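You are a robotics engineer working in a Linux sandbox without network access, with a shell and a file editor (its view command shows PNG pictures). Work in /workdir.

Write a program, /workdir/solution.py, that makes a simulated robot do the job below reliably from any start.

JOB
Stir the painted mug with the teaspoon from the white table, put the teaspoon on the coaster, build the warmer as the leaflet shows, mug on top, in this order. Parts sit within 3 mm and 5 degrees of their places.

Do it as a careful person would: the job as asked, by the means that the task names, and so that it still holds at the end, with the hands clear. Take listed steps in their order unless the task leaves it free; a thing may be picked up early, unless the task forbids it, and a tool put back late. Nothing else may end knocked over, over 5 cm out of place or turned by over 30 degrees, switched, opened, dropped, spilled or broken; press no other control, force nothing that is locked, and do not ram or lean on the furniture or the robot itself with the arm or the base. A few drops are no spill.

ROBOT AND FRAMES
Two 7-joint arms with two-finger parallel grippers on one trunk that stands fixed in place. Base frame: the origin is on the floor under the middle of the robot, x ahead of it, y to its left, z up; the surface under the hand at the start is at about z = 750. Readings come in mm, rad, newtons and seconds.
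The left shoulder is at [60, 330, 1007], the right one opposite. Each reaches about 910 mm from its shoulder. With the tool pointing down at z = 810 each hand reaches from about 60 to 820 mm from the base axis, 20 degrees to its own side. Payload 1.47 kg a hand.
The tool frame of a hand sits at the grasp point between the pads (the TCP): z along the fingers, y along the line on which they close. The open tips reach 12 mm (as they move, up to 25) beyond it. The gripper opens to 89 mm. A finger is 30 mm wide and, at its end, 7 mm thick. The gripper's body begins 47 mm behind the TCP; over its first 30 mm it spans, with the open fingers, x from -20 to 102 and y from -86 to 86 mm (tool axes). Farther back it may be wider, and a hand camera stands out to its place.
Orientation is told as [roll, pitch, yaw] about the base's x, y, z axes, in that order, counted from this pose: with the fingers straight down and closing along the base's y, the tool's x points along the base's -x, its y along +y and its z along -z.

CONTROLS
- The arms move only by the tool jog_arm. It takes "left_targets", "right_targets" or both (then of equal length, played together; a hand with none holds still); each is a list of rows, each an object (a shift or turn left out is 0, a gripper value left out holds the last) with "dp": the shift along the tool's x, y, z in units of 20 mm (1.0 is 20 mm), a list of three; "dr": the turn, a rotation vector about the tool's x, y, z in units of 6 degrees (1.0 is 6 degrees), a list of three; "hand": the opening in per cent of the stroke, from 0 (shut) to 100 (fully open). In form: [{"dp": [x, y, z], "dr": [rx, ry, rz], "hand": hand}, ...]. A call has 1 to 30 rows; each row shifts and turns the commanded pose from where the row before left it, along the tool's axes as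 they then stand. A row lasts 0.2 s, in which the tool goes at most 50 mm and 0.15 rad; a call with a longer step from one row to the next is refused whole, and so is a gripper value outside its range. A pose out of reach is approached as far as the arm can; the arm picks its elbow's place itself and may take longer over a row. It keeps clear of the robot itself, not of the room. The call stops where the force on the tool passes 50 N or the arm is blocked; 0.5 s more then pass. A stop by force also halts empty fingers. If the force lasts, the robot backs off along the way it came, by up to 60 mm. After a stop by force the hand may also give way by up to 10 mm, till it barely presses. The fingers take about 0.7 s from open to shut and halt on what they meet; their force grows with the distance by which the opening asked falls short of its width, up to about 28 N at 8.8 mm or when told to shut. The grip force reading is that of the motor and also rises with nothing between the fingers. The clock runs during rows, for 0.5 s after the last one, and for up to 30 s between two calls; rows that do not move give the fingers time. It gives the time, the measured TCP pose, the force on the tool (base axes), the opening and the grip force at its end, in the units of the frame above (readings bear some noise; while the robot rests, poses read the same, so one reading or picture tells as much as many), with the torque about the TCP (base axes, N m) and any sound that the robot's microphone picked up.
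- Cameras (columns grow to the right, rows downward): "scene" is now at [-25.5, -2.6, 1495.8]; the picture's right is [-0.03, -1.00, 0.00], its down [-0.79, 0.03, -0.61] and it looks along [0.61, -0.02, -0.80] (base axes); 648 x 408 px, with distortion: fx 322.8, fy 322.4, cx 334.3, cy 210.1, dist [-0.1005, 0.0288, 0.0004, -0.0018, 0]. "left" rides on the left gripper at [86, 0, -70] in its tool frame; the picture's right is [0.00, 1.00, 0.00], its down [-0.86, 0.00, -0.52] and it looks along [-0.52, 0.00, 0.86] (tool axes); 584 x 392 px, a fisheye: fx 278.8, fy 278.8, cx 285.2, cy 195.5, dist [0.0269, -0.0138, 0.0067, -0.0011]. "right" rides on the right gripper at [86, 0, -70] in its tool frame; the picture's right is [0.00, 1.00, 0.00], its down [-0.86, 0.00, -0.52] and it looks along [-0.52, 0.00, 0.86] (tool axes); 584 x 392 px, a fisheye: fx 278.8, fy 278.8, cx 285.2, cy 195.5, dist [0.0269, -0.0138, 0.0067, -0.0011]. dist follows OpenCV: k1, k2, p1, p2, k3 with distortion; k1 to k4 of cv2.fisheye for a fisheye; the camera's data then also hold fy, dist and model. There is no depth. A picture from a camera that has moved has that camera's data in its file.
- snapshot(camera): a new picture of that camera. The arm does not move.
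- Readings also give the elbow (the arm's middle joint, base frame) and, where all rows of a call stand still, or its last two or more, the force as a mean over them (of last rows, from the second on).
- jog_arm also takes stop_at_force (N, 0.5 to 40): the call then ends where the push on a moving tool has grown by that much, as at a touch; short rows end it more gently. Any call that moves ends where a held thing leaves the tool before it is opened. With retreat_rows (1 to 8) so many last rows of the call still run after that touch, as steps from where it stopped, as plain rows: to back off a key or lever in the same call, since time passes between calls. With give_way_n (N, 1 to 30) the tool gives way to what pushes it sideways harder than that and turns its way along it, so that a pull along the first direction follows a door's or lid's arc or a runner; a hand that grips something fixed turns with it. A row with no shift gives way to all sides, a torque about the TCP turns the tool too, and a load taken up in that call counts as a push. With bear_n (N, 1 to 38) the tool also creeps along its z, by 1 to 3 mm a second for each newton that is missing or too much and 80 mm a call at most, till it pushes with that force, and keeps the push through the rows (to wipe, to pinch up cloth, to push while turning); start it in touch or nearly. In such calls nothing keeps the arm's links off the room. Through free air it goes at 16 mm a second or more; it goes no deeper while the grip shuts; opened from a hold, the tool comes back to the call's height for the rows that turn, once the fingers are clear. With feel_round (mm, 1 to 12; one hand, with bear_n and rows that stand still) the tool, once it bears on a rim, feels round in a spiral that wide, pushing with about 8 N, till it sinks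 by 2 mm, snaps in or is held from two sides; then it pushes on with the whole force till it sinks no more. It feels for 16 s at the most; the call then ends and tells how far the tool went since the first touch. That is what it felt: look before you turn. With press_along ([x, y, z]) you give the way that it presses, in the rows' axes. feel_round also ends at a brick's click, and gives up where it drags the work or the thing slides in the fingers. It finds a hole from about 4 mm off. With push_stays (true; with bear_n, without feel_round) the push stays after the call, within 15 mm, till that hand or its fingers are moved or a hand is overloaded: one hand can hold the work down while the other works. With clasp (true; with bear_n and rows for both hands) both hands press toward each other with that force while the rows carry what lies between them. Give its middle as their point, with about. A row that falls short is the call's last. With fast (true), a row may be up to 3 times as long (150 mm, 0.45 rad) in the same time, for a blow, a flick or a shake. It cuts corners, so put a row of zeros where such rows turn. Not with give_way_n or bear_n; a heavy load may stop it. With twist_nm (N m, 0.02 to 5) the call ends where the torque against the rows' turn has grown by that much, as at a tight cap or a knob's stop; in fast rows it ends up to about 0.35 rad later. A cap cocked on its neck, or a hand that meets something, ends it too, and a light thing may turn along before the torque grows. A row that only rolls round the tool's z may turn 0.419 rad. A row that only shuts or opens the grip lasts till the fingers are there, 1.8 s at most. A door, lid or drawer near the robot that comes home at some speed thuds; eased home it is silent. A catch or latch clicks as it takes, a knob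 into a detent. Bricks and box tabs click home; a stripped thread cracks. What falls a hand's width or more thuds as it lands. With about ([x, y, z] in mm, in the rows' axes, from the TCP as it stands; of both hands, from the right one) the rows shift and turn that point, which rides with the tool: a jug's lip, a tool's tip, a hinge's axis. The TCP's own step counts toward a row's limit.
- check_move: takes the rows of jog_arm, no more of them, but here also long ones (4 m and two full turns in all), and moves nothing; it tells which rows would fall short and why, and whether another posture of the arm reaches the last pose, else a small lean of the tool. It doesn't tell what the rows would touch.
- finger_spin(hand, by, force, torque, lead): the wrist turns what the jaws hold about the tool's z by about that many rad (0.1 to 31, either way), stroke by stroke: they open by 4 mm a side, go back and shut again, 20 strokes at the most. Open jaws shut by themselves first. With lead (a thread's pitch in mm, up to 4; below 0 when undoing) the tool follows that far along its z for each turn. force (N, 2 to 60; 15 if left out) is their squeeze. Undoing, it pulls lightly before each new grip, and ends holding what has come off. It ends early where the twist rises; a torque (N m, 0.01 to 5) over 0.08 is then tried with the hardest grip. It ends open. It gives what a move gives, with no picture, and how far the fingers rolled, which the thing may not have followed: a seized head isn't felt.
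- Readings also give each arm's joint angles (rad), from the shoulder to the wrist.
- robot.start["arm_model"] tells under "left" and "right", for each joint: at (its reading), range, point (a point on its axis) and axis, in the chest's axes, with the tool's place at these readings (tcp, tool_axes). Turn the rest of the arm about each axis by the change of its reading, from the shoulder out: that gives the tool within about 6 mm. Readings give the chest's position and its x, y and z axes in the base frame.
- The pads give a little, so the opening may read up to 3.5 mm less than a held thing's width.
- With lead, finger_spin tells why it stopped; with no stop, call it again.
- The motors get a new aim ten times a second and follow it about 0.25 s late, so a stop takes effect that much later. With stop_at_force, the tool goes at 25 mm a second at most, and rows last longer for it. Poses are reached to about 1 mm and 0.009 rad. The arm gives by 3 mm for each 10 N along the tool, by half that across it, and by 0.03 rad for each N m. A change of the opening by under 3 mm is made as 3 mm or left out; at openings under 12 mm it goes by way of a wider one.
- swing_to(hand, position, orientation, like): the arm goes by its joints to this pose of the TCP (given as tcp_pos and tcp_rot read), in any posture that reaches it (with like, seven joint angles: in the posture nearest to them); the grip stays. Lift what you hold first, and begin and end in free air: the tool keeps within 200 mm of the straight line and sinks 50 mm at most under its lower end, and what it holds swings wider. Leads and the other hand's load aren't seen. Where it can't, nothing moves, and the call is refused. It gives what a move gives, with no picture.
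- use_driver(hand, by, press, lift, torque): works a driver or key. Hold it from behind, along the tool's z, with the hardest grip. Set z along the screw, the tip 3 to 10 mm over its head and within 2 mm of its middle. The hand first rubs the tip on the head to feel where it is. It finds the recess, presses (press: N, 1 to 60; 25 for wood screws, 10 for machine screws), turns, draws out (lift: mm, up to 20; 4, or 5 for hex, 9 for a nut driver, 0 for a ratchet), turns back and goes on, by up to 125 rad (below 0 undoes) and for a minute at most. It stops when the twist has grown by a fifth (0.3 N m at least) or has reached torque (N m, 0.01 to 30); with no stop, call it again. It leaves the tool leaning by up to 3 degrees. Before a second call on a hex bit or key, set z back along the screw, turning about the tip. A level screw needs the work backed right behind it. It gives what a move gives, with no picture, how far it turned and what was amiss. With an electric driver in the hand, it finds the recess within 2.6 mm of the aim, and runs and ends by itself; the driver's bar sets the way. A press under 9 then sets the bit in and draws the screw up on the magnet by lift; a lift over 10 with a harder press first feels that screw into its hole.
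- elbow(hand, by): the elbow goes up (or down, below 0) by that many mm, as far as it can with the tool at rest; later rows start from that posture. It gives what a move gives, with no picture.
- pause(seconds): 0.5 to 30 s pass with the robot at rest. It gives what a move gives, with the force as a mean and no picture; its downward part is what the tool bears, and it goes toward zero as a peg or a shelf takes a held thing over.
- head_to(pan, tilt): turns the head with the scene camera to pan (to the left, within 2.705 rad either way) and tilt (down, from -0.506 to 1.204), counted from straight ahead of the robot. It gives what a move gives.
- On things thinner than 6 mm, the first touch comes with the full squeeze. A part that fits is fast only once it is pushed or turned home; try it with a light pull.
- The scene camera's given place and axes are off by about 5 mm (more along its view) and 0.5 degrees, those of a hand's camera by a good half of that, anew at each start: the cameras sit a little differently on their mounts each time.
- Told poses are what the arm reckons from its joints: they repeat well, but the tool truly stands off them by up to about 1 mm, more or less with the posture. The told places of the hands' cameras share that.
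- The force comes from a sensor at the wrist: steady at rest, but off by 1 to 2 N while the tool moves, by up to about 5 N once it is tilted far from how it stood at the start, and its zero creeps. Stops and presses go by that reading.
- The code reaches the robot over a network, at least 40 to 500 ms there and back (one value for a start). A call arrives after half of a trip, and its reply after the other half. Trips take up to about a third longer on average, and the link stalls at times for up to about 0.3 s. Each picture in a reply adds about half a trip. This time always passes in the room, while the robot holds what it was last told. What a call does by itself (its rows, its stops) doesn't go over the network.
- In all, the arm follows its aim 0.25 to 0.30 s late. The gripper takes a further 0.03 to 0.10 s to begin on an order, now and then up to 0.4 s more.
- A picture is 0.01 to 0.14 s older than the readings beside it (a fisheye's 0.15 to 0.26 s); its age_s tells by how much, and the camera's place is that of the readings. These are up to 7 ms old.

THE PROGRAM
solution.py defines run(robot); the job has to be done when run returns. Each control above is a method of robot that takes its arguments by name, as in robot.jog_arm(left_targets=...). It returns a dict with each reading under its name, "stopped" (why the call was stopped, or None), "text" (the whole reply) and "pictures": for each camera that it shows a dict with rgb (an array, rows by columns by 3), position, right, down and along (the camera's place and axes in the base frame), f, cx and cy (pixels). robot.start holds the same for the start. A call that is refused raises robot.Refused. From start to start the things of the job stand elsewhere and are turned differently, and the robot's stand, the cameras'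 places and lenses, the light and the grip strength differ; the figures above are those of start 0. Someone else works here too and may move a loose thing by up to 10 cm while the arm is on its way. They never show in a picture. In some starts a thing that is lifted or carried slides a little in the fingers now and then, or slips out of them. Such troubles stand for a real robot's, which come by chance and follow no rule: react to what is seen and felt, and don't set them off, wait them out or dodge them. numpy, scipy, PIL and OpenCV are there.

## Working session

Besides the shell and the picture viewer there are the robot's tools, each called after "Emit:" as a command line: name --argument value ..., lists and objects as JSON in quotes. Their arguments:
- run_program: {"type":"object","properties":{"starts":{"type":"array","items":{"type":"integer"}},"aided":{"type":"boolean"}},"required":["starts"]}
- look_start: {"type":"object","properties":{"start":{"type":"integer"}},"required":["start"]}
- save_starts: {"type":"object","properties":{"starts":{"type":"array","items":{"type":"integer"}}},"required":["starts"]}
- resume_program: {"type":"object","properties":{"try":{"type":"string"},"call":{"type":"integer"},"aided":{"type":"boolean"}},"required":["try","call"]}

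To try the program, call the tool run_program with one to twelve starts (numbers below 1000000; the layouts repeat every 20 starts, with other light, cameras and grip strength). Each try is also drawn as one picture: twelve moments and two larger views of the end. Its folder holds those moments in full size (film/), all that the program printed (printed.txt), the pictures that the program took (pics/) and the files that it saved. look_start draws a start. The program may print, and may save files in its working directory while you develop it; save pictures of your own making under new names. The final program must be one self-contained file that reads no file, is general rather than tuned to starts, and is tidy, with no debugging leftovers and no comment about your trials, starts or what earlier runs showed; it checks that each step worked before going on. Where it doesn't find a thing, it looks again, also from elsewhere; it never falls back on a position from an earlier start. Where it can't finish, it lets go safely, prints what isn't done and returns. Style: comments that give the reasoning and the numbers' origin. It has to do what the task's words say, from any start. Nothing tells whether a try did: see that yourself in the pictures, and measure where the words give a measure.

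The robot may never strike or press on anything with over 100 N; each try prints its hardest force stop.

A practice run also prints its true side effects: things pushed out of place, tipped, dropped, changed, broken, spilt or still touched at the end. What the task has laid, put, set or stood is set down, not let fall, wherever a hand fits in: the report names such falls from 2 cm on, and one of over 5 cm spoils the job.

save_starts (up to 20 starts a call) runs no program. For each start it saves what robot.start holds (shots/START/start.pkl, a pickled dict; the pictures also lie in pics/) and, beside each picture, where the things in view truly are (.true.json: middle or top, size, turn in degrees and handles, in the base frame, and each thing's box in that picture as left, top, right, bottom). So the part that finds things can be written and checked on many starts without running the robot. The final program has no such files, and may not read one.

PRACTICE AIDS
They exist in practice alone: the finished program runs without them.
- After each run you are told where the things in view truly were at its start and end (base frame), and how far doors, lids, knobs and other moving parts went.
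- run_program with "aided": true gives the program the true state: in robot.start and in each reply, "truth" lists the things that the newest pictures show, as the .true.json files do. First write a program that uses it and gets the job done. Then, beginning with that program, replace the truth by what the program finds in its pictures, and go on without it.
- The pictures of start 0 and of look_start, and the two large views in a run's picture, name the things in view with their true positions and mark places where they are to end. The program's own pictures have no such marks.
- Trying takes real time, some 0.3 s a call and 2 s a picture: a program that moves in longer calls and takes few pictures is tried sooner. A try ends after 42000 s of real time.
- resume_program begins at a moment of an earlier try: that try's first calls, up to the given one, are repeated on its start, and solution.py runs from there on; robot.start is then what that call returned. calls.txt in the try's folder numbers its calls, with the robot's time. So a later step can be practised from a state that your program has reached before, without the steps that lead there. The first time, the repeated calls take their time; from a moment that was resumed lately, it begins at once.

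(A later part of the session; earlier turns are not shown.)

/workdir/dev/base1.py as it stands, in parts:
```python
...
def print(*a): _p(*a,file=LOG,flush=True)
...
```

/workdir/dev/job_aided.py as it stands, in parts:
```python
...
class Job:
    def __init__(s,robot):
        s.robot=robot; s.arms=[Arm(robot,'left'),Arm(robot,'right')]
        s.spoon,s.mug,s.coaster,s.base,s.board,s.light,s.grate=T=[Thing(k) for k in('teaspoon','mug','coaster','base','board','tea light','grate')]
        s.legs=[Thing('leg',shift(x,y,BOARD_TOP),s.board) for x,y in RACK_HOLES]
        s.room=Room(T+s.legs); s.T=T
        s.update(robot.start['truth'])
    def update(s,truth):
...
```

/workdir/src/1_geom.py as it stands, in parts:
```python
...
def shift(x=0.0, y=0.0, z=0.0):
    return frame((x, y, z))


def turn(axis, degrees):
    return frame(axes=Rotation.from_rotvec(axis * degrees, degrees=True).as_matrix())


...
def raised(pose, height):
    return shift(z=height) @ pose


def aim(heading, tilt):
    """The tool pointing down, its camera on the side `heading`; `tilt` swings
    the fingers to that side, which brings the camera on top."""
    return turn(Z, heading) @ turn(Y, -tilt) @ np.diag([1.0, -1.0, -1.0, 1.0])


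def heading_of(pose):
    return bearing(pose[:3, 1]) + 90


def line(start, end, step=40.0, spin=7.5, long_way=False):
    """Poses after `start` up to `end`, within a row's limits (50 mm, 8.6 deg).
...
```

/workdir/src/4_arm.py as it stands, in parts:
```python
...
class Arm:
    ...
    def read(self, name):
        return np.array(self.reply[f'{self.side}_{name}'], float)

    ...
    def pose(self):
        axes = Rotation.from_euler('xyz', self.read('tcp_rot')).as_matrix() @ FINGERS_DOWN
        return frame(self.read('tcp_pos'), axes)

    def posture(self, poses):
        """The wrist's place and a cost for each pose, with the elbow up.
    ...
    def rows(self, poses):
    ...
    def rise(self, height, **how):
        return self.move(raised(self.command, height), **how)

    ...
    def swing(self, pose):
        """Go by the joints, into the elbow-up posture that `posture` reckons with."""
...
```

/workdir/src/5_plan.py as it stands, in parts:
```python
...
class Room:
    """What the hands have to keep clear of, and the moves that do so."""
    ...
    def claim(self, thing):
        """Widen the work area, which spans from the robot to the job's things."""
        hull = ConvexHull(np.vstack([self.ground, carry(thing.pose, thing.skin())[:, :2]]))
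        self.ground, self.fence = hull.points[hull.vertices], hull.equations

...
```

Emit:
run_program --starts '[7,8,9,10,11,12,13,14,17,19,21,25]' --aided true

```text
start 7: the program ran to its end; ended at 309 s after 222 calls; force stops 0; side effects: none; picture: runs/010_start7/film.png
truly, at the start (base frame, mm): teaspoon middle [428.0, -227.0, 757.0], turned 62.0 degrees; painted mug middle [595.0, -20.0, 801.0], turned 149.0 degrees; coaster middle [628.0, -381.0, 753.0], turned -41.0 degrees; warmer base middle [651.0, -210.0, 759.0], turned -156.0 degrees; warmer leg middle [542.0, 197.0, 793.0], turned -90.0 degrees; warmer leg middle [582.0, 197.0, 793.0], turned -90.0 degrees; warmer leg middle [542.0, 161.0, 793.0], turned -90.0 degrees; warmer leg middle [582.0, 161.0, 793.0], turned -90.0 degrees; tea light middle [531.0, 87.0, 767.0], turned -91.0 degrees; warmer grate middle [675.0, 155.0, 775.0], turned -90.0 degrees
truly, at the end (base frame, mm): teaspoon middle [626.0, -373.0, 762.0], turned -72.0 degrees; painted mug middle [595.0, -20.0, 801.0], turned 149.0 degrees; coaster middle [629.0, -381.0, 753.0], turned -41.0 degrees; warmer base middle [651.0, -210.0, 759.0], turned -156.0 degrees; warmer leg middle [673.0, -153.0, 789.0], turned -20.0 degrees; warmer leg middle [595.0, -188.0, 789.0], turned 144.0 degrees; warmer leg middle [708.0, -232.0, 789.0], turned 129.0 degrees; warmer leg middle [629.0, -267.0, 789.0], turned 114.0 degrees; tea light middle [651.0, -211.0, 765.0], turned -80.0 degrees; warmer grate middle [675.0, 155.0, 775.0], turned -90.0 degrees; warmer board middle [630.0, 155.0, 762.0], turned -90.0 degrees; lid middle [735.0, 275.0, 849.0], turned -75.0 degrees; small dish middle [775.0, 40.0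, 763.0], turned -90.0 degrees; carob jar middle [735.0, 275.0, 801.0], turned -75.0 degrees; lid middle [900.0, 290.0, 951.0], turned -78.0 degrees; syrup bottle flip lid middle [975.0, 120.0, 921.0], turned to -0.0 degrees (shut 0.0, open 150.0)
truly, parts that move: kitchen scale tare button slides from 0 (shut) to 2 (open) mm: -0 at the start, -0 to -0 on the way, -0 at the end; syrup bottle flip lid turns from 0 (shut) to 150 (open) degrees: -0 at the start, -0 to -0 on the way, -0 at the end
TROUBLE the right arm fell short

start 8: the program ran to its end; ended at 300 s after 213 calls; force stops 0; side effects: none; picture: runs/010_start8/film.png
truly, at the start (base frame, mm): teaspoon middle [378.0, -43.0, 757.0], turned 53.0 degrees; painted mug middle [632.0, 148.0, 801.0], turned -40.0 degrees; coaster middle [575.0, -235.0, 753.0], turned 53.0 degrees; warmer base middle [599.0, -38.0, 759.0], turned -89.0 degrees; warmer leg middle [542.0, 347.0, 793.0], turned -90.0 degrees; warmer leg middle [582.0, 347.0, 793.0], turned -90.0 degrees; warmer leg middle [542.0, 311.0, 793.0], turned -90.0 degrees; warmer leg middle [582.0, 311.0, 793.0], turned -90.0 degrees; tea light middle [537.0, 261.0, 769.0], turned -101.0 degrees; warmer grate middle [675.0, 305.0, 775.0], turned -90.0 degrees
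truly, at the end (base frame, mm): teaspoon middle [569.0, -234.0, 762.0], turned -8.0 degrees; painted mug middle [618.0, -36.0, 870.0], turned 1.0 degrees; coaster middle [575.0, -236.0, 753.0], turned 53.0 degrees; warmer base middle [599.0, -37.0, 759.0], turned -89.0 degrees; warmer leg middle [643.0, -79.0, 789.0], turned 1.0 degrees; warmer leg middle [557.0, -81.0, 789.0], turned -90.0 degrees; warmer leg middle [641.0, 7.0, 789.0], turned 121.0 degrees; warmer leg middle [555.0, 5.0, 789.0], turned -179.0 degrees; tea light middle [600.0, -37.0, 765.0], turned 93.0 degrees; warmer grate middle [599.0, -36.0, 825.0], turned -89.0 degrees; warmer leaflet middle [850.0, -90.0, 883.0], turned -90.0 degrees; small dish middle [775.0, 190.0, 763.0], turned -90.0 degrees; warmer board middle [630.0, 305.0, 762.0], turned -90.0 degrees
truly, parts that move: kitchen scale tare button slides from 0 (shut) to 2 (open) mm: -0 at the start, -0 to -0 on the way, -0 at the end; syrup bottle flip lid turns from 0 (shut) to 150 (open) degrees: -0 at the start, -0 to -0 on the way, -0 at the end

start 9: the program ran to its end; ended at 365 s after 257 calls; force stops 0; side effects: teaspoon was dropped, not set down; teaspoon was let fall 7 cm into its place; picture: runs/010_start9/film.png
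truly, at the start (base frame, mm): teaspoon middle [403.0, -201.0, 757.0], turned 103.0 degrees; painted mug middle [568.0, -61.0, 801.0], turned 164.0 degrees; coaster middle [578.0, -456.0, 753.0], turned 78.0 degrees; warmer base middle [562.0, -254.0, 759.0], turned 37.0 degrees; warmer leg middle [492.0, 147.0, 793.0], turned -90.0 degrees; warmer leg middle [532.0, 147.0, 793.0], turned -90.0 degrees; warmer leg middle [492.0, 111.0, 793.0], turned -90.0 degrees; warmer leg middle [532.0, 111.0, 793.0], turned -90.0 degrees; tea light middle [514.0, 69.0, 769.0], turned -90.0 degrees; warmer grate middle [625.0, 105.0, 775.0], turned -90.0 degrees; lid middle [685.0, 225.0, 849.0], turned -75.0 degrees; warmer board middle [580.0, 105.0, 762.0], turned -90.0 degrees; carob jar middle [685.0, 225.0, 801.0], turned -75.0 degrees; lid middle [850.0, 240.0, 951.0], turned -78.0 degrees; small dish middle [725.0, -10.0, 763.0], turned -90.0 degrees
truly, at the end (base frame, mm): teaspoon middle [409.0, -232.0, 757.0], turned 97.0 degrees; painted mug middle [572.0, -273.0, 870.0], turned -54.0 degrees; coaster middle [578.0, -456.0, 753.0], turned 78.0 degrees; warmer base middle [562.0, -256.0, 759.0], turned 37.0 degrees; warmer leg middle [622.0, -264.0, 789.0], turned -36.0 degrees; warmer leg middle [570.0, -196.0, 789.0], turned -43.0 degrees; warmer leg middle [554.0, -317.0, 789.0], turned -46.0 degrees; warmer leg middle [502.0, -249.0, 789.0], turned 16.0 degrees; tea light middle [561.0, -257.0, 765.0], turned 67.0 degrees; warmer grate middle [562.0, -258.0, 825.0], turned -143.0 degrees; warmer leaflet middle [784.0, -286.0, 883.0], turned -89.0 degrees; small dish middle [725.0, -10.0, 763.0], turned -90.0 degrees; warmer board middle [580.0, 104.0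, 762.0], turned -90.0 degrees; napkin middle [611.0, -627.0, 752.0], its own corners [[539.0, -541.0, 751.0], [536.0, -553.0, 752.0], [544.0, -550.0, 753.0], [546.0, -550.0, 755.0]], 27% lying open; kitchen scale tare button middle [522.0, 390.0, 769.0], slid to -0.0 (shut 0.0, open 2.0)
truly, parts that move: kitchen scale tare button slides from 0 (shut) to 2 (open) mm: -0 at the start, -0 to -0 on the way, -0 at the end; syrup bottle flip lid turns from 0 (shut) to 150 (open) degrees: -0 at the start, -0 to -0 on the way, -0 at the end
TROUBLE the teaspoon slipped out of the fingers

start 10: the program ran to its end; ended at 432 s after 252 calls; force stops 0; side effects: none; picture: runs/010_start10/film.png
truly, at the start (base frame, mm): teaspoon middle [401.0, -254.0, 757.0], turned -94.0 degrees; painted mug middle [572.0, -81.0, 801.0], turned -16.0 degrees; coaster middle [601.0, -460.0, 753.0], turned -3.0 degrees; warmer base middle [659.0, -266.0, 759.0], turned -99.0 degrees; warmer leg middle [542.0, 147.0, 793.0], turned -90.0 degrees; warmer leg middle [582.0, 147.0, 793.0], turned -90.0 degrees; warmer leg middle [542.0, 111.0, 793.0], turned -90.0 degrees; warmer leg middle [582.0, 111.0, 793.0], turned -90.0 degrees; tea light middle [564.0, 69.0, 769.0], turned -90.0 degrees; warmer grate middle [675.0, 105.0, 775.0], turned -90.0 degrees
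truly, at the end (base frame, mm): teaspoon middle [601.0, -454.0, 762.0], turned -93.0 degrees; painted mug middle [657.0, -248.0, 870.0], turned 82.0 degrees; coaster middle [598.0, -459.0, 753.0], turned -2.0 degrees; warmer base middle [657.0, -266.0, 759.0], turned -98.0 degrees; warmer leg middle [693.0, -315.0, 789.0], turned -113.0 degrees; warmer leg middle [608.0, -302.0, 789.0], turned 172.0 degrees; warmer leg middle [706.0, -230.0, 789.0], turned 127.0 degrees; warmer leg middle [620.0, -217.0, 789.0], turned -99.0 degrees; tea light middle [657.0, -267.0, 765.0], turned 112.0 degrees; warmer grate middle [656.0, -266.0, 825.0], turned 172.0 degrees; warmer leaflet middle [850.0, -290.0, 883.0], turned -90.0 degrees; small dish middle [775.0, -10.0, 763.0], turned -90.0 degrees; lid middle [980.0, -35.0, 844.0], turned -80.0 degrees; napkin middle [661.0, -627.0, 752.0], its own corners [[589.0, -541.0, 751.0], [586.0, -553.0, 752.0], [594.0, -550.0, 753.0], [596.0, -550.0, 755.0]], 27% lying open; warmer board middle [630.0, 105.0, 762.0], turned -90.0 degrees; spice jar middle [980.0, -35.0, 800.0], turned -80.0 degrees
truly, parts that move: kitchen scale tare button slides from 0 (shut) to 2 (open) mm: -0 at the start, -0 to -0 on the way, -0 at the end; syrup bottle flip lid turns from 0 (shut) to 150 (open) degrees: -0 at the start, -0 to -0 on the way, -0 at the end

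start 11: the program ran to its end; ended at 87 s after 54 calls; force stops 0; side effects: teaspoon is still touched; picture: runs/010_start11/film.png
truly, at the start (base frame, mm): teaspoon middle [640.0, -106.0, 757.0], turned -179.0 degrees; painted mug middle [675.0, 134.0, 801.0], turned -72.0 degrees; coaster middle [594.0, -228.0, 753.0], turned 162.0 degrees; warmer base middle [645.0, -15.0, 759.0], turned -90.0 degrees; warmer leg middle [592.0, 347.0, 793.0], turned -90.0 degrees; warmer leg middle [632.0, 347.0, 793.0], turned -90.0 degrees; warmer leg middle [592.0, 311.0, 793.0], turned -90.0 degrees; warmer leg middle [632.0, 311.0, 793.0], turned -90.0 degrees; tea light middle [591.0, 239.0, 767.0], turned -13.0 degrees; warmer grate middle [725.0, 305.0, 775.0], turned -90.0 degrees
truly, at the end (base frame, mm): teaspoon middle [677.0, 148.0, 1081.0], turned 167.0 degrees; painted mug middle [675.0, 134.0, 801.0], turned -72.0 degrees; coaster middle [594.0, -228.0, 753.0], turned 162.0 degrees; warmer base middle [645.0, -15.0, 759.0], turned -90.0 degrees; warmer leg middle [592.0, 347.0, 793.0], turned -90.0 degrees; warmer leg middle [632.0, 347.0, 793.0], turned -90.0 degrees; warmer leg middle [592.0, 311.0, 793.0], turned -90.0 degrees; warmer leg middle [632.0, 311.0, 793.0], turned -90.0 degrees; tea light middle [591.0, 239.0, 767.0], turned -13.0 degrees; warmer grate middle [725.0, 305.0, 775.0], turned -90.0 degrees; warmer board middle [680.0, 305.0, 762.0], turned -90.0 degrees; lid middle [785.0, 425.0, 849.0], turned -75.0 degrees; syrup bottle flip lid middle [1025.0, 270.0, 921.0], turned to -0.0 degrees (shut 0.0, open 150.0); kitchen scale tare button middle [622.0, 590.0, 769.0], slid to -0.0 (shut 0.0, open 2.0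); warmer leaflet middle [900.0, -90.0, 883.0], turned -90.0 degrees; carob jar middle [785.0, 425.0, 801.0], turned -75.0 degrees
truly, parts that move: kitchen scale tare button slides from 0 (shut) to 2 (open) mm: -0 at the start, -0 to -0 on the way, -0 at the end; syrup bottle flip lid turns from 0 (shut) to 150 (open) degrees: -0 at the start, -0 to -0 on the way, -0 at the end
TROUBLE the right arm finds no way
TROUBLE the right arm finds no way

start 12: the program ran to its end; ended at 65 s after 47 calls; force stops 0; side effects: teaspoon is still touched; picture: runs/010_start12/film.png
truly, at the start (base frame, mm): teaspoon middle [463.0, 116.0, 757.0], turned -64.0 degrees; painted mug middle [601.0, 96.0, 801.0], turned -150.0 degrees; coaster middle [566.0, -240.0, 753.0], turned 108.0 degrees; warmer base middle [633.0, -70.0, 759.0], turned -89.0 degrees; warmer leg middle [542.0, 297.0, 793.0], turned -90.0 degrees; warmer leg middle [582.0, 297.0, 793.0], turned -90.0 degrees; warmer leg middle [542.0, 261.0, 793.0], turned -90.0 degrees; warmer leg middle [582.0, 261.0, 793.0], turned -90.0 degrees; tea light middle [564.0, 219.0, 769.0], turned -90.0 degrees; warmer grate middle [675.0, 255.0, 775.0], turned -90.0 degrees; warmer board middle [630.0, 255.0, 762.0], turned -90.0 degrees; lid middle [735.0, 375.0, 849.0], turned -75.0 degrees
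truly, at the end (base frame, mm): teaspoon middle [464.0, 116.0, 1017.0], turned -64.0 degrees; painted mug middle [601.0, 96.0, 801.0], turned -150.0 degrees; coaster middle [566.0, -240.0, 753.0], turned 108.0 degrees; warmer base middle [633.0, -70.0, 759.0], turned -89.0 degrees; warmer leg middle [542.0, 297.0, 793.0], turned -90.0 degrees; warmer leg middle [582.0, 297.0, 793.0], turned -90.0 degrees; warmer leg middle [542.0, 261.0, 793.0], turned -90.0 degrees; warmer leg middle [582.0, 261.0, 793.0], turned -90.0 degrees; tea light middle [564.0, 219.0, 769.0], turned -90.0 degrees; warmer grate middle [675.0, 255.0, 775.0], turned -90.0 degrees; warmer board middle [630.0, 255.0, 762.0], turned -90.0 degrees; kitchen scale tare button middle [572.0, 541.0, 769.0], slid to -0.0 (shut 0.0, open 2.0); lid middle [735.0, 375.0, 849.0], turned -75.0 degrees; small dish middle [775.0, 140.0, 763.0], turned -90.0 degrees; carob jar middle [735.0, 375.0, 801.0], turned -75.0 degrees
truly, parts that move: kitchen scale tare button slides from 0 (shut) to 2 (open) mm: -0 at the start, -0 to -0 on the way, -0 at the end; syrup bottle flip lid turns from 0 (shut) to 150 (open) degrees: -0 at the start, -0 to -0 on the way, -0 at the end
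TROUBLE the right arm finds no way
TROUBLE the right arm finds no way

start 13: the program ran to its end; ended at 287 s after 212 calls; force stops 0; side effects: none; picture: runs/010_start13/film.png
truly, at the start (base frame, mm): teaspoon middle [458.0, -211.0, 757.0], turned 170.0 degrees; painted mug middle [476.0, 27.0, 801.0], turned -116.0 degrees; coaster middle [597.0, -355.0, 753.0], turned 13.0 degrees; warmer base middle [698.0, -155.0, 759.0], turned -54.0 degrees; warmer leg middle [592.0, 147.0, 793.0], turned -90.0 degrees; warmer leg middle [632.0, 147.0, 793.0], turned -90.0 degrees; warmer leg middle [592.0, 111.0, 793.0], turned -90.0 degrees; warmer leg middle [632.0, 111.0, 793.0], turned -90.0 degrees; tea light middle [628.0, 51.0, 769.0], turned -15.0 degrees; warmer grate middle [725.0, 105.0, 775.0], turned -90.0 degrees
truly, at the end (base frame, mm): teaspoon middle [597.0, -348.0, 762.0], turned -92.0 degrees; painted mug middle [708.0, -171.0, 870.0], turned -54.0 degrees; coaster middle [599.0, -355.0, 753.0], turned 13.0 degrees; warmer base middle [698.0, -156.0, 759.0], turned -54.0 degrees; warmer leg middle [707.0, -95.0, 789.0], turned -114.0 degrees; warmer leg middle [637.0, -147.0, 789.0], turned -54.0 degrees; warmer leg middle [757.0, -166.0, 789.0], turned 141.0 degrees; warmer leg middle [688.0, -216.0, 789.0], turned 126.0 degrees; tea light middle [698.0, -157.0, 765.0], turned -49.0 degrees; warmer grate middle [698.0, -156.0, 825.0], turned -145.0 degrees; warmer leaflet middle [895.0, -286.0, 883.0], turned -90.0 degrees; small dish middle [825.0, -10.0, 763.0], turned -90.0 degrees; warmer board middle [680.0, 105.0, 762.0], turned -90.0 degrees; lid middle [1030.0, -35.0, 844.0], turned -80.0 degrees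; spice jar middle [1030.0, -35.0, 800.0], turned -80.0 degrees; syrup bottle flip lid middle [1025.0, 70.0, 921.0], turned to -0.0 degrees (shut 0.0, open 150.0)
truly, parts that move: kitchen scale tare button slides from 0 (shut) to 2 (open) mm: -0 at the start, -0 to -0 on the way, -0 at the end; syrup bottle flip lid turns from 0 (shut) to 150 (open) degrees: -0 at the start, -0 to -0 on the way, -0 at the end

start 14: the program ran to its end; ended at 159 s after 92 calls; force stops 0; side effects: none; picture: runs/010_start14/film.png
truly, at the start (base frame, mm): teaspoon middle [576.0, 52.0, 757.0], turned 86.0 degrees; painted mug middle [721.0, 29.0, 801.0], turned -69.0 degrees; coaster middle [739.0, -345.0, 753.0], turned -114.0 degrees; warmer base middle [668.0, -159.0, 759.0], turned 5.0 degrees; warmer leg middle [618.0, 248.0, 793.0], turned -91.0 degrees; warmer leg middle [658.0, 247.0, 793.0], turned -91.0 degrees; warmer leg middle [617.0, 212.0, 793.0], turned -91.0 degrees; warmer leg middle [657.0, 211.0, 793.0], turned -91.0 degrees; tea light middle [639.0, 169.0, 769.0], turned -91.0 degrees; warmer grate middle [750.0, 204.0, 775.0], turned -91.0 degrees
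truly, at the end (base frame, mm): painted mug middle [721.0, 29.0, 801.0], turned -69.0 degrees; warmer base middle [668.0, -159.0, 759.0], turned 5.0 degrees; warmer leg middle [618.0, 248.0, 793.0], turned -91.0 degrees; warmer leg middle [658.0, 247.0, 793.0], turned -91.0 degrees; warmer leg middle [617.0, 212.0, 793.0], turned -91.0 degrees; warmer leg middle [657.0, 211.0, 793.0], turned -91.0 degrees; tea light middle [667.0, -159.0, 765.0], turned 146.0 degrees; warmer grate middle [750.0, 204.0, 775.0], turned -91.0 degrees; warmer board middle [705.0, 204.0, 762.0], turned -91.0 degrees; lid middle [835.0, 325.0, 849.0], turned -75.0 degrees; carob jar middle [835.0, 325.0, 801.0], turned -75.0 degrees; small dish middle [875.0, 90.0, 763.0], turned -90.0 degrees; kitchen scale tare button middle [672.0, 490.0, 769.0], slid to -0.0 (shut 0.0, open 2.0); kitchen scale middle [755.0, 550.0, 759.0], turned -87.0 degrees; lid middle [1000.0, 340.0, 951.0], turned -78.0 degrees; almond drink carton middle [1000.0, 340.0, 851.0], turned -78.0 degrees
truly, parts that move: kitchen scale tare button slides from 0 (shut) to 2 (open) mm: -0 at the start, -0 to -0 on the way, -0 at the end; syrup bottle flip lid turns from 0 (shut) to 150 (open) degrees: -0 at the start, -0 to -0 on the way, -0 at the end
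TROUBLE the right arm fell short
TROUBLE the right arm fell short

start 17: the program ran to its end; ended at 409 s after 283 calls; force stops 0; side effects: none; picture: runs/010_start17/film.png
truly, at the start (base frame, mm): teaspoon middle [456.0, -193.0, 757.0], turned -165.0 degrees; painted mug middle [692.0, 32.0, 801.0], turned -61.0 degrees; coaster middle [487.0, 51.0, 753.0], turned -69.0 degrees; warmer base middle [677.0, -161.0, 759.0], turned -120.0 degrees; warmer leg middle [592.0, 247.0, 793.0], turned -90.0 degrees; warmer leg middle [632.0, 247.0, 793.0], turned -90.0 degrees; warmer leg middle [592.0, 211.0, 793.0], turned -90.0 degrees; warmer leg middle [632.0, 211.0, 793.0], turned -90.0 degrees; tea light middle [629.0, 139.0, 767.0], turned -116.0 degrees; warmer grate middle [725.0, 205.0, 775.0], turned -90.0 degrees
truly, at the end (base frame, mm): teaspoon middle [483.0, 58.0, 762.0], turned -68.0 degrees; painted mug middle [688.0, -170.0, 870.0], turned -31.0 degrees; coaster middle [487.0, 51.0, 753.0], turned -69.0 degrees; warmer base middle [675.0, -160.0, 759.0], turned -121.0 degrees; warmer leg middle [660.0, -100.0, 789.0], turned -150.0 degrees; warmer leg middle [616.0, -175.0, 789.0], turned -179.0 degrees; warmer leg middle [734.0, -144.0, 789.0], turned 150.0 degrees; warmer leg middle [690.0, -218.0, 789.0], turned 133.0 degrees; tea light middle [675.0, -159.0, 765.0], turned -144.0 degrees; warmer grate middle [674.0, -159.0, 825.0], turned -121.0 degrees; warmer leaflet middle [900.0, -190.0, 883.0], turned -90.0 degrees; small dish middle [825.0, 90.0, 763.0], turned -90.0 degrees; napkin middle [711.0, -527.0, 752.0], its own corners [[639.0, -441.0, 751.0], [636.0, -453.0, 752.0], [644.0, -450.0, 753.0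], [646.0, -450.0, 755.0]], 27% lying open; warmer board middle [678.0, 205.0, 762.0], turned -90.0 degrees
truly, parts that move: kitchen scale tare button slides from 0 (shut) to 2 (open) mm: -0 at the start, -0 to -0 on the way, -0 at the end; syrup bottle flip lid turns from 0 (shut) to 150 (open) degrees: -0 at the start, -0 to -0 on the way, -0 at the end

start 19: the program ran to its end; ended at 211 s after 148 calls; force stops 0; side effects: warmer leg is still touched; picture: runs/010_start19/film.png
truly, at the start (base frame, mm): teaspoon middle [654.0, 115.0, 757.0], turned -112.0 degrees; painted mug middle [424.0, 70.0, 801.0], turned 126.0 degrees; coaster middle [599.0, -253.0, 753.0], turned 145.0 degrees; warmer base middle [570.0, -38.0, 759.0], turned -83.0 degrees; warmer leg middle [542.0, 347.0, 793.0], turned -90.0 degrees; warmer leg middle [582.0, 347.0, 793.0], turned -90.0 degrees; warmer leg middle [542.0, 311.0, 793.0], turned -90.0 degrees; warmer leg middle [582.0, 311.0, 793.0], turned -90.0 degrees; tea light middle [517.0, 255.0, 767.0], turned 153.0 degrees; warmer grate middle [675.0, 305.0, 775.0], turned -90.0 degrees
truly, at the end (base frame, mm): teaspoon middle [594.0, -249.0, 762.0], turned -35.0 degrees; painted mug middle [424.0, 70.0, 801.0], turned 126.0 degrees; coaster middle [598.0, -255.0, 753.0], turned 145.0 degrees; warmer base middle [569.0, -38.0, 759.0], turned -83.0 degrees; warmer leg middle [617.0, -75.0, 789.0], turned -113.0 degrees; warmer leg middle [537.0, -80.0, 841.0], turned 40.0 degrees; warmer leg middle [606.0, 10.0, 789.0], turned -127.0 degrees; warmer leg middle [581.0, 311.0, 793.0], turned -90.0 degrees; tea light middle [570.0, -39.0, 765.0], turned 71.0 degrees; warmer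 grate middle [675.0, 305.0, 775.0], turned -90.0 degrees; warmer leaflet middle [850.0, -90.0, 883.0], turned -90.0 degrees; small dish middle [775.0, 190.0, 763.0], turned -90.0 degrees; napkin middle [661.0, -427.0, 752.0], its own corners [[589.0, -341.0, 751.0], [586.0, -353.0, 752.0], [594.0, -350.0, 753.0], [596.0, -350.0, 755.0]], 27% lying open; warmer board middle [629.0, 305.0, 762.0], turned -90.0 degrees
truly, parts that move: kitchen scale tare button slides from 0 (shut) to 2 (open) mm: -0 at the start, -0 to -0 on the way, -0 at the end; syrup bottle flip lid turns from 0 (shut) to 150 (open) degrees: -0 at the start, -0 to -0 on the way, -0 at the end
TROUBLE the left arm fell short
TROUBLE the left arm fell short

start 21: the program ran to its end; ended at 318 s after 236 calls; force stops 0; side effects: none; picture: runs/010_start21/film.png
truly, at the start (base frame, mm): teaspoon middle [413.0, -48.0, 757.0], turned -73.0 degrees; painted mug middle [426.0, 108.0, 801.0], turned -149.0 degrees; coaster middle [578.0, -279.0, 753.0], turned 135.0 degrees; warmer base middle [573.0, -47.0, 759.0], turned -77.0 degrees; warmer leg middle [492.0, 297.0, 793.0], turned -90.0 degrees; warmer leg middle [532.0, 297.0, 793.0], turned -90.0 degrees; warmer leg middle [492.0, 261.0, 793.0], turned -90.0 degrees; warmer leg middle [532.0, 261.0, 793.0], turned -90.0 degrees; tea light middle [470.0, 212.0, 768.0], turned 1.0 degrees; warmer grate middle [625.0, 255.0, 775.0], turned -90.0 degrees; warmer board middle [580.0, 255.0, 762.0], turned -90.0 degrees
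truly, at the end (base frame, mm): teaspoon middle [577.0, -273.0, 762.0], turned -75.0 degrees; painted mug middle [575.0, -66.0, 870.0], turned -77.0 degrees; coaster middle [577.0, -279.0, 753.0], turned 136.0 degrees; warmer base middle [571.0, -47.0, 759.0], turned -77.0 degrees; warmer leg middle [622.0, -78.0, 789.0], turned -1.0 degrees; warmer leg middle [539.0, -99.0, 789.0], turned -151.0 degrees; warmer leg middle [519.0, -15.0, 789.0], turned -167.0 degrees; tea light middle [572.0, -48.0, 765.0], turned -32.0 degrees; warmer grate middle [572.0, -47.0, 825.0], turned -167.0 degrees; warmer leaflet middle [800.0, -140.0, 883.0], turned -90.0 degrees; small dish middle [725.0, 140.0, 763.0], turned -90.0 degrees; warmer board middle [580.0, 255.0, 762.0], turned -90.0 degrees; spice jar middle [930.0, 115.0, 800.0], turned -80.0 degrees; syrup bottle flip lid middle [925.0, 220.0, 921.0], turned to -0.0 degrees (shut 0.0, open 150.0)
truly, parts that move: kitchen scale tare button slides from 0 (shut) to 2 (open) mm: -0 at the start, -0 to -0 on the way, -0 at the end; syrup bottle flip lid turns from 0 (shut) to 150 (open) degrees: -0 at the start, -0 to -0 on the way, -0 at the end

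start 25: the program ran to its end; ended at 428 s after 237 calls; force stops 0; side effects: none; picture: runs/010_start25/film.png
truly, at the start (base frame, mm): teaspoon middle [687.0, -380.0, 757.0], turned 15.0 degrees; painted mug middle [689.0, -70.0, 801.0], turned -70.0 degrees; coaster middle [526.0, -376.0, 753.0], turned 33.0 degrees; warmer base middle [621.0, -225.0, 759.0], turned 87.0 degrees; warmer leg middle [592.0, 147.0, 793.0], turned -90.0 degrees; warmer leg middle [632.0, 147.0, 793.0], turned -90.0 degrees; warmer leg middle [592.0, 111.0, 793.0], turned -90.0 degrees; warmer leg middle [632.0, 111.0, 793.0], turned -90.0 degrees; tea light middle [578.0, 38.0, 767.0], turned -156.0 degrees; warmer grate middle [725.0, 105.0, 775.0], turned -90.0 degrees; kitchen scale tare button middle [622.0, 390.0, 769.0], slid to -0.0 (shut 0.0, open 2.0)
truly, at the end (base frame, mm): teaspoon middle [523.0, -381.0, 762.0], turned 78.0 degrees; painted mug middle [620.0, -241.0, 870.0], turned -92.0 degrees; coaster middle [526.0, -376.0, 753.0], turned 33.0 degrees; warmer base middle [620.0, -224.0, 759.0], turned 87.0 degrees; warmer leg middle [660.0, -269.0, 789.0], turned -3.0 degrees; warmer leg middle [575.0, -264.0, 789.0], turned 117.0 degrees; warmer leg middle [666.0, -183.0, 789.0], turned -94.0 degrees; warmer leg middle [579.0, -179.0, 789.0], turned 101.0 degrees; tea light middle [621.0, -223.0, 765.0], turned -9.0 degrees; warmer grate middle [619.0, -223.0, 825.0], turned -3.0 degrees; warmer leaflet middle [900.0, -290.0, 883.0], turned -90.0 degrees; small dish middle [825.0, -10.0, 763.0], turned -90.0 degrees; warmer board middle [680.0, 105.0, 762.0], turned -90.0 degrees
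truly, parts that move: kitchen scale tare button slides from 0 (shut) to 2 (open) mm: -0 at the start, -0 to -0 on the way, -0 at the end; syrup bottle flip lid turns from 0 (shut) to 150 (open) degrees: -0 at the start, -0 to -0 on the way, -0 at the end
```

```bash
cd /workdir; for d in runs/010_*; do echo "== $d $(grep '^   \.' $d/log.txt | tail -1 | cut -c1-20)"; grep -E "MOVED|SLID|BUMP" $d/log.txt | cut -c1-150; grep SEAT $d/log.txt | sed 's/SEAT //;s/tea light/T/;s/teaspoon/S/;s/leg/L/;s/ //g;s/(0,0)/ /' | tr '\n' ';'; echo; done
```

```text
== runs/010_start10    . 801 431.2 r 3 [
S -0.2;T 12.8;T(1,0)8.6;L 13.9;L(1,0)13.3;L(-1,0)14.0;L(0,1)14.1;L(0,-1)13.6;L(1,1)-0.3;L 13.7;L(1,0)-0.3;L 14.2;L(1,0)0.2;L 14.1;L(1,0)0.1;grate -0.4;mug -0.5;
== runs/010_start11    . 117 82.5 r 6 [ 

== runs/010_start12    . 91 62.2 r 10 [ 

== runs/010_start13    . 590 287.1 r 3 [
SLID over grate world [-0.6  0.3 -3.3] tool [-2.5  0.3  2.3] tilt 1 0 yaw -144.0 -54
SLID close grate world [ 0.6 -0.8 -5.1] tool [-2.2  0.   4.7] tilt 3 0 yaw -145.0 -54
S -0.5;T 8.3;L 0.3;L -0.3;L 0.1;L -0.0;grate -1.2;mug -0.5;
== runs/010_start14    . 226 157.4 r 4 [
SLID over teaspoon world [2.4 1.  2.6] tool [-3.2 -1.7 -0.6] tilt 83 80 yaw -114.0 -115
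S 2.2;T 8.3;
== runs/010_start17    . 722 408.6 l 3 [
S -0.5;T 12.5;T(1,0)8.3;L 13.8;L(1,0)-0.2;L 13.9;L(1,0)13.9;L(-1,0)14.1;L(0,1)13.9;L(0,-1)13.8;L(1,1)13.9;L(-1,-1)13.8;L(1,-1)0.1;L 13.8;L(1,0)-0.3;L 14.2;L(1,0)14.4;L(-1,0)14.1;L(0,1)14.2;L(0,-1)14.3;L(1,1)14.3;L(-1,-1)14.1;L(1,-1)0.1;grate -0.5;mug -0.5;
== runs/010_start19    . 333 208.8 l 6 [
SLID lifted leg world [  0.3   1.  -16.3] tool [ 0.3 -1.  16.3] tilt 0 0 yaw -89.0 0
S -0.3;T 7.9;L 0.0;L 0.2;
== runs/010_start21    . 622 318.1 l 3 [
S 0.2;T 13.1;T(1,0)8.9;L -0.3;L -0.2;L -0.5;L 12.6;L(1,0)12.0;L(-1,0)13.9;L(0,1)13.5;L(0,-1)-0.0;grate 1.9;mug -0.3;
== runs/010_start25    . 676 426.7 r 3 [
S -0.0;T 8.5;L 13.6;L(1,0)14.2;L(-1,0)0.1;L 0.0;L 0.3;L 14.2;L(1,0)14.0;L(-1,0)14.1;L(0,1)13.9;L(0,-1)0.2;grate -0.7;mug 0.1;
== runs/010_start7    . 493 308.6 r 4 [
S -0.3;T 8.8;L 14.2;L(1,0)0.3;L 14.0;L(1,0)12.6;L(-1,0)13.8;L(0,1)13.8;L(0,-1)-0.1;L 0.6;L 13.5;L(1,0)13.7;L(-1,0)14.0;L(0,1)13.7;L(0,-1)13.8;L(1,1)-0.1;
== runs/010_start8    . 612 300.1 l 3 [
S -0.1;T 8.7;L -0.2;L -0.1;L -0.2;L 0.1;grate -0.3;mug -0.7;
== runs/010_start9    . 734 364.7 r 3 [
MOVED teaspoon [ 402.1 -201.1  875.2] [409.0, -232.0, 757.0] 97.0 18 tag dropped
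SLID over mug world [ 0.7  0.5 -5.5] tool [-0.  -0.9  5.5] tilt 0 0 yaw -53.0 -53
T 9.0;L -0.7;L 13.9;L(1,0)14.0;L(-1,0)14.0;L(0,1)0.3;L -0.3;L 13.5;L(1,0)13.6;L(-1,0)13.6;L(0,1)11.8;L(0,-1)13.6;L(1,1)12.7;L(-1,-1)13.7;L(1,-1)13.6;L(-1,1)-0.5;grate 8.0;grate(1,0)8.2;grate(-1,0)0.5;mug -0.6;
```

```bash
cd /workdir && for s in 7 9 11 12 14 19; do echo "== $s"; grep -v held runs/010_start$s/log.txt | sed 's/ T \[[^]]*\]//' | grep -B5 -m1 TROUBLE | cut -c1-210; done
```

```text
== 7
   . 474 292.2 l 3 [ 593.9 -186.   885.7] F [-0.5  0.   0.2] w 88.3 j [ 72. -49.  49.  -2.]
PLAN grate 1.1 right 0 36
   . 482 298.2 l 26 [ 331.3  641.1 1078.1] F [-0.2 -0.3 -0.2] w 88.3 j [108. -44. 101.  10.]
   . 488 303.8 r 25 [570.2 155.9 873.1] F [ 0.3 -1.6 -0.3] w 88.8 j [ 91. -16.  30.  65.]
   . 490 305.1 r 3 [668.  104.8 873.5] F [-0.1 -0.7 -0.2] w 17.6 j [ 81. -12.  28.  53.]
TROUBLE the right arm fell short
== 9
   . 66 51.0 r 9 [ 411.1 -233.1  779.1] F [ 0.5  1.  -0.2] w 28.2 j [ 142.   52.   51. -146.] stopped in row 7 (right hand): the force on the tool changed by as much as was asked
   . 68 51.9 r 1 [ 411.1 -233.1  779.1] F [0.8 0.9 0. ] w 28.2 j [ 142.   52.   51. -146.]
   . 69 53.2 r 1 [ 411.1 -233.2  779.3] F [0.5 0.6 0.4] w 8.0 j [ 142.   52.   51. -146.]
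   . 74 55.3 r 6 [ 411.1 -233.4  804.2] F [ 0.6  0.7 -0.9] w 8.0 j [ 143.   48.   53. -142.]
GOAL teaspoon 0.1 254 -44
TROUBLE the teaspoon slipped out of the fingers
== 11
   . 96 70.3 r 1 [664.7 152.  978.9] F [ 0.1 -0.5  0.1] w 8.5 j [ 73. -67.  45. -63.]
   . 106 77.2 r 30 [672.6 136.6 979.9] F [ 0.4 -0.4  0. ] w 8.5 j [ 75. -70.  44. -62.]
   . 109 78.9 r 4 [663.5 152.4 979.8] F [ 0.1 -0.5 -0.1] w 8.5 j [ 73. -68.  46. -63.]
GOAL teaspoon 0.0 267 0
   . 117 82.5 r 6 [ 663.9  151.4 1107.5] F [ 0.1 -0.3 -0.1] w 8.5 j [ 68. -65.  49. -78.]
TROUBLE the right arm finds no way
== 12
   . 74 55.2 r 1 [452.1 139.8 777.3] F [-0.5  0.2  0.6] w 27.7 j [ 84.  -8.  58. 122.]
   . 76 56.5 r 1 [452.  139.7 777.3] F [-0.4  0.   0.1] w 7.9 j [ 84.  -8.  58. 122.]
   . 81 58.6 r 6 [452.1 139.7 803. ] F [-0.3 -0.4  0.1] w 7.9 j [ 83.  -8.  60. 122.]
GOAL teaspoon 1.0 150 -78
   . 91 62.2 r 10 [ 452.   139.  1036.9] F [0.2 0.  0.5] w 7.9 j [ 54.  -8.  95. 117.]
TROUBLE the right arm finds no way
== 14
   . 203 139.0 l 3 [ 666.3 -159.3  878.2] F [ 0.8 -0.2 -1. ] w 88.7 j [ 59. -38.  47.  15.]
PLAN leg 2.4 right 74 36
   . 210 146.0 l 26 [ 328.8  639.7 1080. ] F [ 0.7  0.1 -0.6] w 88.7 j [113.   1.  81. -30.]
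   . 219 152.0 r 24 [588.  116.8 880.5] F [-0.3  0.2 -0.6] w 88.4 j [ 96. -43.  28. -16.]
   . 222 154.0 r 3 [608.5 189.3 881.2] F [-0.9  0.6 -0.6] w 25.2 j [ 74. -80.  54.  -6.]
TROUBLE the right arm fell short
== 19
   . 305 195.5 l 1 [580.5 347.4 812.2] F [0.  0.  0.3] w 12.0 j [115. -28.  47.  77.]
   . 310 197.4 l 6 [581.  347.2 836.8] F [-0.1  0.3 -0.4] w 12.0 j [114. -26.  50.  76.]
GOAL leg 0.0 187 0
   . 326 206.8 l 40 [603.9 -31.2 861.2] F [-0.1  0.7 -0.2] w 12.0 j [  70.  -78.   94. -108.]
   . 333 208.8 l 6 [538.3 -79.8 861.2] F [-0.2  0.6 -0.4] w 12.0 j [ 78. -78.  93. -98.]
TROUBLE the left arm fell short
```

```bash
cd /workdir
grep -A3 "GOAL teaspoon" runs/010_start9/log.txt | cut -c1-250; grep -E "grate" runs/010_start13/log.txt runs/010_start21/log.txt runs/010_start9/log.txt | cut -c10-150; grep "held.*teaspoon\|SLID.*teaspoon" runs/010_start14/log.txt | cut -c1-130;  grep -B1 "SEAT leg" runs/010_start17/log.txt | head -12 | cut -c1-130; python3 - <<'E'
import pickle,numpy as np
np.set_printoptions(precision=3,suppress=True,linewidth=200)
s=pickle.load(open('/workdir/shots/0/start.pkl','rb'))
m=s['arm_model']
for side in m:
    print(side,{k:v for k,v in m[side].items() if k!='joints'} if isinstance(m[side],dict) else m[side])
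    if isinstance(m[side],dict):
        for j in m[side].get('joints',[]): print('  ',j)
E
```

```text
GOAL teaspoon 0.1 254 -44
   . 78 57.5 r 49 [ 410.2 -233.3  904.5] F [ 0.6  1.  -0.7] T [0.0, 0.08, 0.05] w 0.0 j [ 141.   36.   64. -127.] stopped in row 5 (right hand): the held thing left the tool
TROUBLE the teaspoon slipped out of the fingers
   . 82 61.1 r 4 [ 409.8 -233.5  974.4] F [ 0.7  0.8 -0.4] T [0.0, 0.09, 0.04] w 89.0 j [ 135.   32.   73. -119.]
start13/log.txt:PLAN grate 1.5 right 0 36
start13/log.txt:held gripped grate world [-0.  0.  0.] tool [-0.  0. -0.] tilt 0 0 yaw -90.0 0
start13/log.txt:held lifted grate world [-0.1 -0.6 -0.7] tool [-0.5  0.6  0.5] tilt 1 0 yaw -90.0 0
start13/log.txt:GOAL grate 0.0 -54 36
start13/log.txt:SLID over grate world [-0.6  0.3 -3.3] tool [-2.5  0.3  2.3] tilt 1 0 yaw -144.0 -54
start13/log.txt:SLID close grate world [ 0.6 -0.8 -5.1] tool [-2.2  0.   4.7] tilt 3 0 yaw -145.0 -54
start13/log.txt:SEAT grate (0, 0) -1.2
start21/log.txt:PLAN grate 1.8 right 0 36
start21/log.txt:held gripped grate world [ 0. -1.  0.] tool [0. 1. 0.] tilt 0 0 yaw -90.0 0
start21/log.txt:held lifted grate world [ 0.4 -0.5  0.1] tool [0.4 0.5 0.1] tilt 1 0 yaw -90.0 0
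start21/log.txt:GOAL grate 0.0 -77 36
start21/log.txt:held over grate world [-0.5 -0.6  0.3] tool [0.6 0.6 0.1] tilt 1 0 yaw -167.0 -77
start21/log.txt:held close grate world [-1.3 -1.1  0.1] tool [0.7 1.5 0.4] tilt 1 0 yaw -167.0 -77
start21/log.txt:SEAT grate (0, 0) 1.9
start9/log.txt:[('teaspoon', [409.0, -232.0, 757.0], 97.0, 18), ('painted mug', [568.0, -61.0, 801.0], 164.0, 0), ('coaster', [578.0, -456.0,
start9/log.txt:PLAN grate 0.9 right 0 36
start9/log.txt:held gripped grate world [-1. -2.  1.] tool [-0.2  2.  -1.4] tilt 0 0 yaw -90.0 0
start9/log.txt:held lifted grate world [ 0.   0.1 -0.2] tool [-0.1 -0.1  0.2] tilt 0 0 yaw -90.0 0
start9/log.txt:GOAL grate 0.0 -53 36
start9/log.txt:held over grate world [ 0.7 -0.6 -0.8] tool [ 0.2 -0.2  1.2] tilt 0 0 yaw -143.0 -53
start9/log.txt:held close grate world [ 0.7 -0.8 -0.4] tool [ 0.6 -0.1  1. ] tilt 0 0 yaw -143.0 -53
start9/log.txt:SEAT grate (0, 0) 8.0
start9/log.txt:held close grate world [ 0.5 -0.2 -0.5] tool [ 0.  -0.3  0.7] tilt 0 0 yaw -143.0 -53
start9/log.txt:SEAT grate (1, 0) 8.2
start9/log.txt:held close grate world [ 0.4 -0.9 -0.4] tool [0.5 0.2 0.9] tilt 0 0 yaw -143.0 -53
start9/log.txt:SEAT grate (-1, 0) 0.5
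held gripped teaspoon world [0. 0. 0.] tool [0. 0. 0.] tilt 0 0 yaw 86.0 86
held lifted teaspoon world [ 0.6  1.  -0. ] tool [0.9 0.5 0.7] tilt 0 0 yaw 86.0 86
SLID over teaspoon world [2.4 1.  2.6] tool [-3.2 -1.7 -0.6] tilt 83 80 yaw -114.0 -115
held stirred teaspoon world [-0.4  0.1 -0.2] tool [0.2 0.4 0.1] tilt 83 80 yaw -114.0 -114
held over teaspoon world [-0.4 -1.1  0.7] tool [ 1.1  0.7 -0. ] tilt 4 0 yaw -69.0 -69
held close teaspoon world [-0.7 -1.5 -0.1] tool [0.8 1.2 0.7] tilt 4 0 yaw -69.0 -69
   . 251 163.1 r 15 [ 729.7 -142.2  820.3] F [-0.2  0.1  0.3] T [-0.03, -0.06, -0.01] w 11.9 j [98. 19. 16. 56.] stopped in row 9 
SEAT leg (0, 0) 13.8
--
   . 263 169.1 r 15 [ 730.9 -141.6  806.3] F [-2.3 -0.1  4.8] T [-0.07, 0.03, -0.03] w 11.9 j [97. 19. 15. 57.]
SEAT leg (1, 0) -0.2
--
   . 310 198.3 r 15 [654.7 -96.3 821. ] F [-0.4  0.3  0.5] T [-0.04, -0.04, -0.01] w 11.9 j [96. 19. 40. 68.] stopped in row 8 (ri
SEAT leg (0, 0) 13.9
--
   . 321 203.0 r 15 [655.3 -95.6 821. ] F [-0.6  0.4  0.7] T [-0.06, -0.03, -0.02] w 11.9 j [96. 19. 40. 69.] stopped in row 9 (ri
SEAT leg (1, 0) 13.9
--
left {'at': [1.50325, -0.6079, -0.80791, 1.91166, -0.42691, 1.66871, -2.3918], 'range': [[-3.05433, 3.05433], [-2.02458, 2.05949], [-3.05433, 3.05433], [-0.05236, 3.15905], [-3.05433, 3.05433], [-1.65806, 3.10669], [-3.05433, 3.05433]], 'point': [[60.0, 330.0, 0.0], [60.0, 330.0, 0.0], [48.7, 497.0, 240.5], [88.6, 469.8, 261.2], [355.0, 265.9, 364.8], [355.0, 265.9, 364.8], [410.6, 214.0, 267.8]], 'axis': [[0.0, 0.0, -1.0], [0.9977, 0.0674, 0.0], [0.0385, -0.5699, -0.8208], [0.6494, 0.6385, -0.4129], [-0.7286, 0.6779, -0.0976], [0.6812, 0.7321, -0.0009], [0.0006, 0.0006, 1.0]], 'slides': [False, False, False, False, False, False, False], 'tcp': [410.5, 213.9, 118.0], 'tool_axes':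 [[-1.0, -0.0003, 0.0006], [-0.0003, 1.0, -0.0006], [-0.0006, -0.0006, -1.0]]}
right {'at': [1.00985, -0.30927, -0.32812, 1.72857, -0.09913, 1.70571, -2.45865], 'range': [[-3.05433, 3.05433], [-2.02458, 2.05949], [-3.05433, 3.05433], [-0.05236, 3.15905], [-3.05433, 3.05433], [-1.65806, 3.10669], [-3.05433, 3.05433]], 'point': [[60.0, -330.0, 0.0], [60.0, -330.0, 0.0], [12.6, -405.5, 279.1], [52.1, -374.4, 294.2], [312.2, -172.8, 416.8], [312.2, -172.8, 416.8], [371.1, -124.8, 319.8]], 'axis': [[0.0, 0.0, 1.0], [-0.8468, 0.532, 0.0], [-0.1619, -0.2577, 0.9526], [-0.6382, 0.7636, 0.0981], [0.7687, 0.6252, 0.1348], [-0.631, 0.7758, -0.0001], [0.0002, 0.0001, -1.0]], 'slides': [False, False, False, False, False, False, False], 'tcp': [371.2, -124.8, 170.0], 'tool_axes': [[-1.0, 0.0001, -0.0002], [0.0001, 1.0, 0.0001], [0.0002, 0.0001, -1.0]]}
```

```bash
cd /workdir && tail -8 runs/010_start11/calls.txt; tail -7 runs/010_start12/calls.txt; tail -5 runs/010_start19/calls.txt
cat > dev/exp.py <<'E'

def run(robot):
    s=Job(robot); arm=s.arms[1]; room=s.room
    s.mug.pose=shift(675,134,750)@turn(Z,-72)@shift(-18.5); s.coaster.pose=shift(594,-228,750); s.base.pose=shift(645,-15,750); s.board.pose=shift(680,305,750)
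    for t in(s.mug,s.coaster,s.base,s.board): room.claim(t)
    s.spoon.local=None
    def st(tag): print(tag,arm.pose[:3,3],np.degrees(arm.read('joint angles')).round(),arm.read('elbow'),arm.reply['time_s'],arm.posture(arm.pose[None])[1])
    st('start'); print(heading_of(arm.pose),arm.pose[:3,2])
    end=shift(594,-200,850)@aim(267,0)
    for every in(1,3):
        way=line(arm.command,end,25,7)
        t=time.time(); print(len(way),robot.check_move(right_targets=arm.rows(way[::-every][::-1][:30]))['text'][:600],time.time()-t)
    print(arm.posture(np.array(way))[1])
    try: r=robot.elbow(hand='right',by=300); arm.reply=r; st('elbow'); print(r['text'][-300:])
    except robot.Refused as e: print('REF',e)
    arm.command=arm.pose
    way=line(arm.command,end,25,7); print(robot.check_move(right_targets=arm.rows(way[::-3][::-1]))['text'][:600])
    arm.rise(120); st('up')
    try: arm.swing(raised(end,200)); st('swung')
    except Trouble as e: print('REF',e.__cause__)
E
cat src/1_geom.py src/2_things.py src/4_arm.py src/5_plan.py dev/job_aided.py dev/exp.py > solution.py; sed -i "s/s.update(robot.start\['truth'\])/s.update(robot.start.get('truth') or [])/" solution.py
```

```text
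46 79.8 s check_move
47 80.1 s check_move
48 80.5 s check_move
49 82.5 s jog_arm
50 85.1 s pause
51 85.5 s snapshot
52 86.0 s snapshot
53 86.4 s snapshot
40 59.4 s check_move
41 59.5 s check_move
42 62.2 s jog_arm
43 64.5 s pause
44 64.7 s snapshot
45 64.9 s snapshot
46 65.1 s snapshot
144 208.8 s jog_arm
145 210.8 s pause
146 210.9 s snapshot
147 211.0 s snapshot
148 211.1 s snapshot
```

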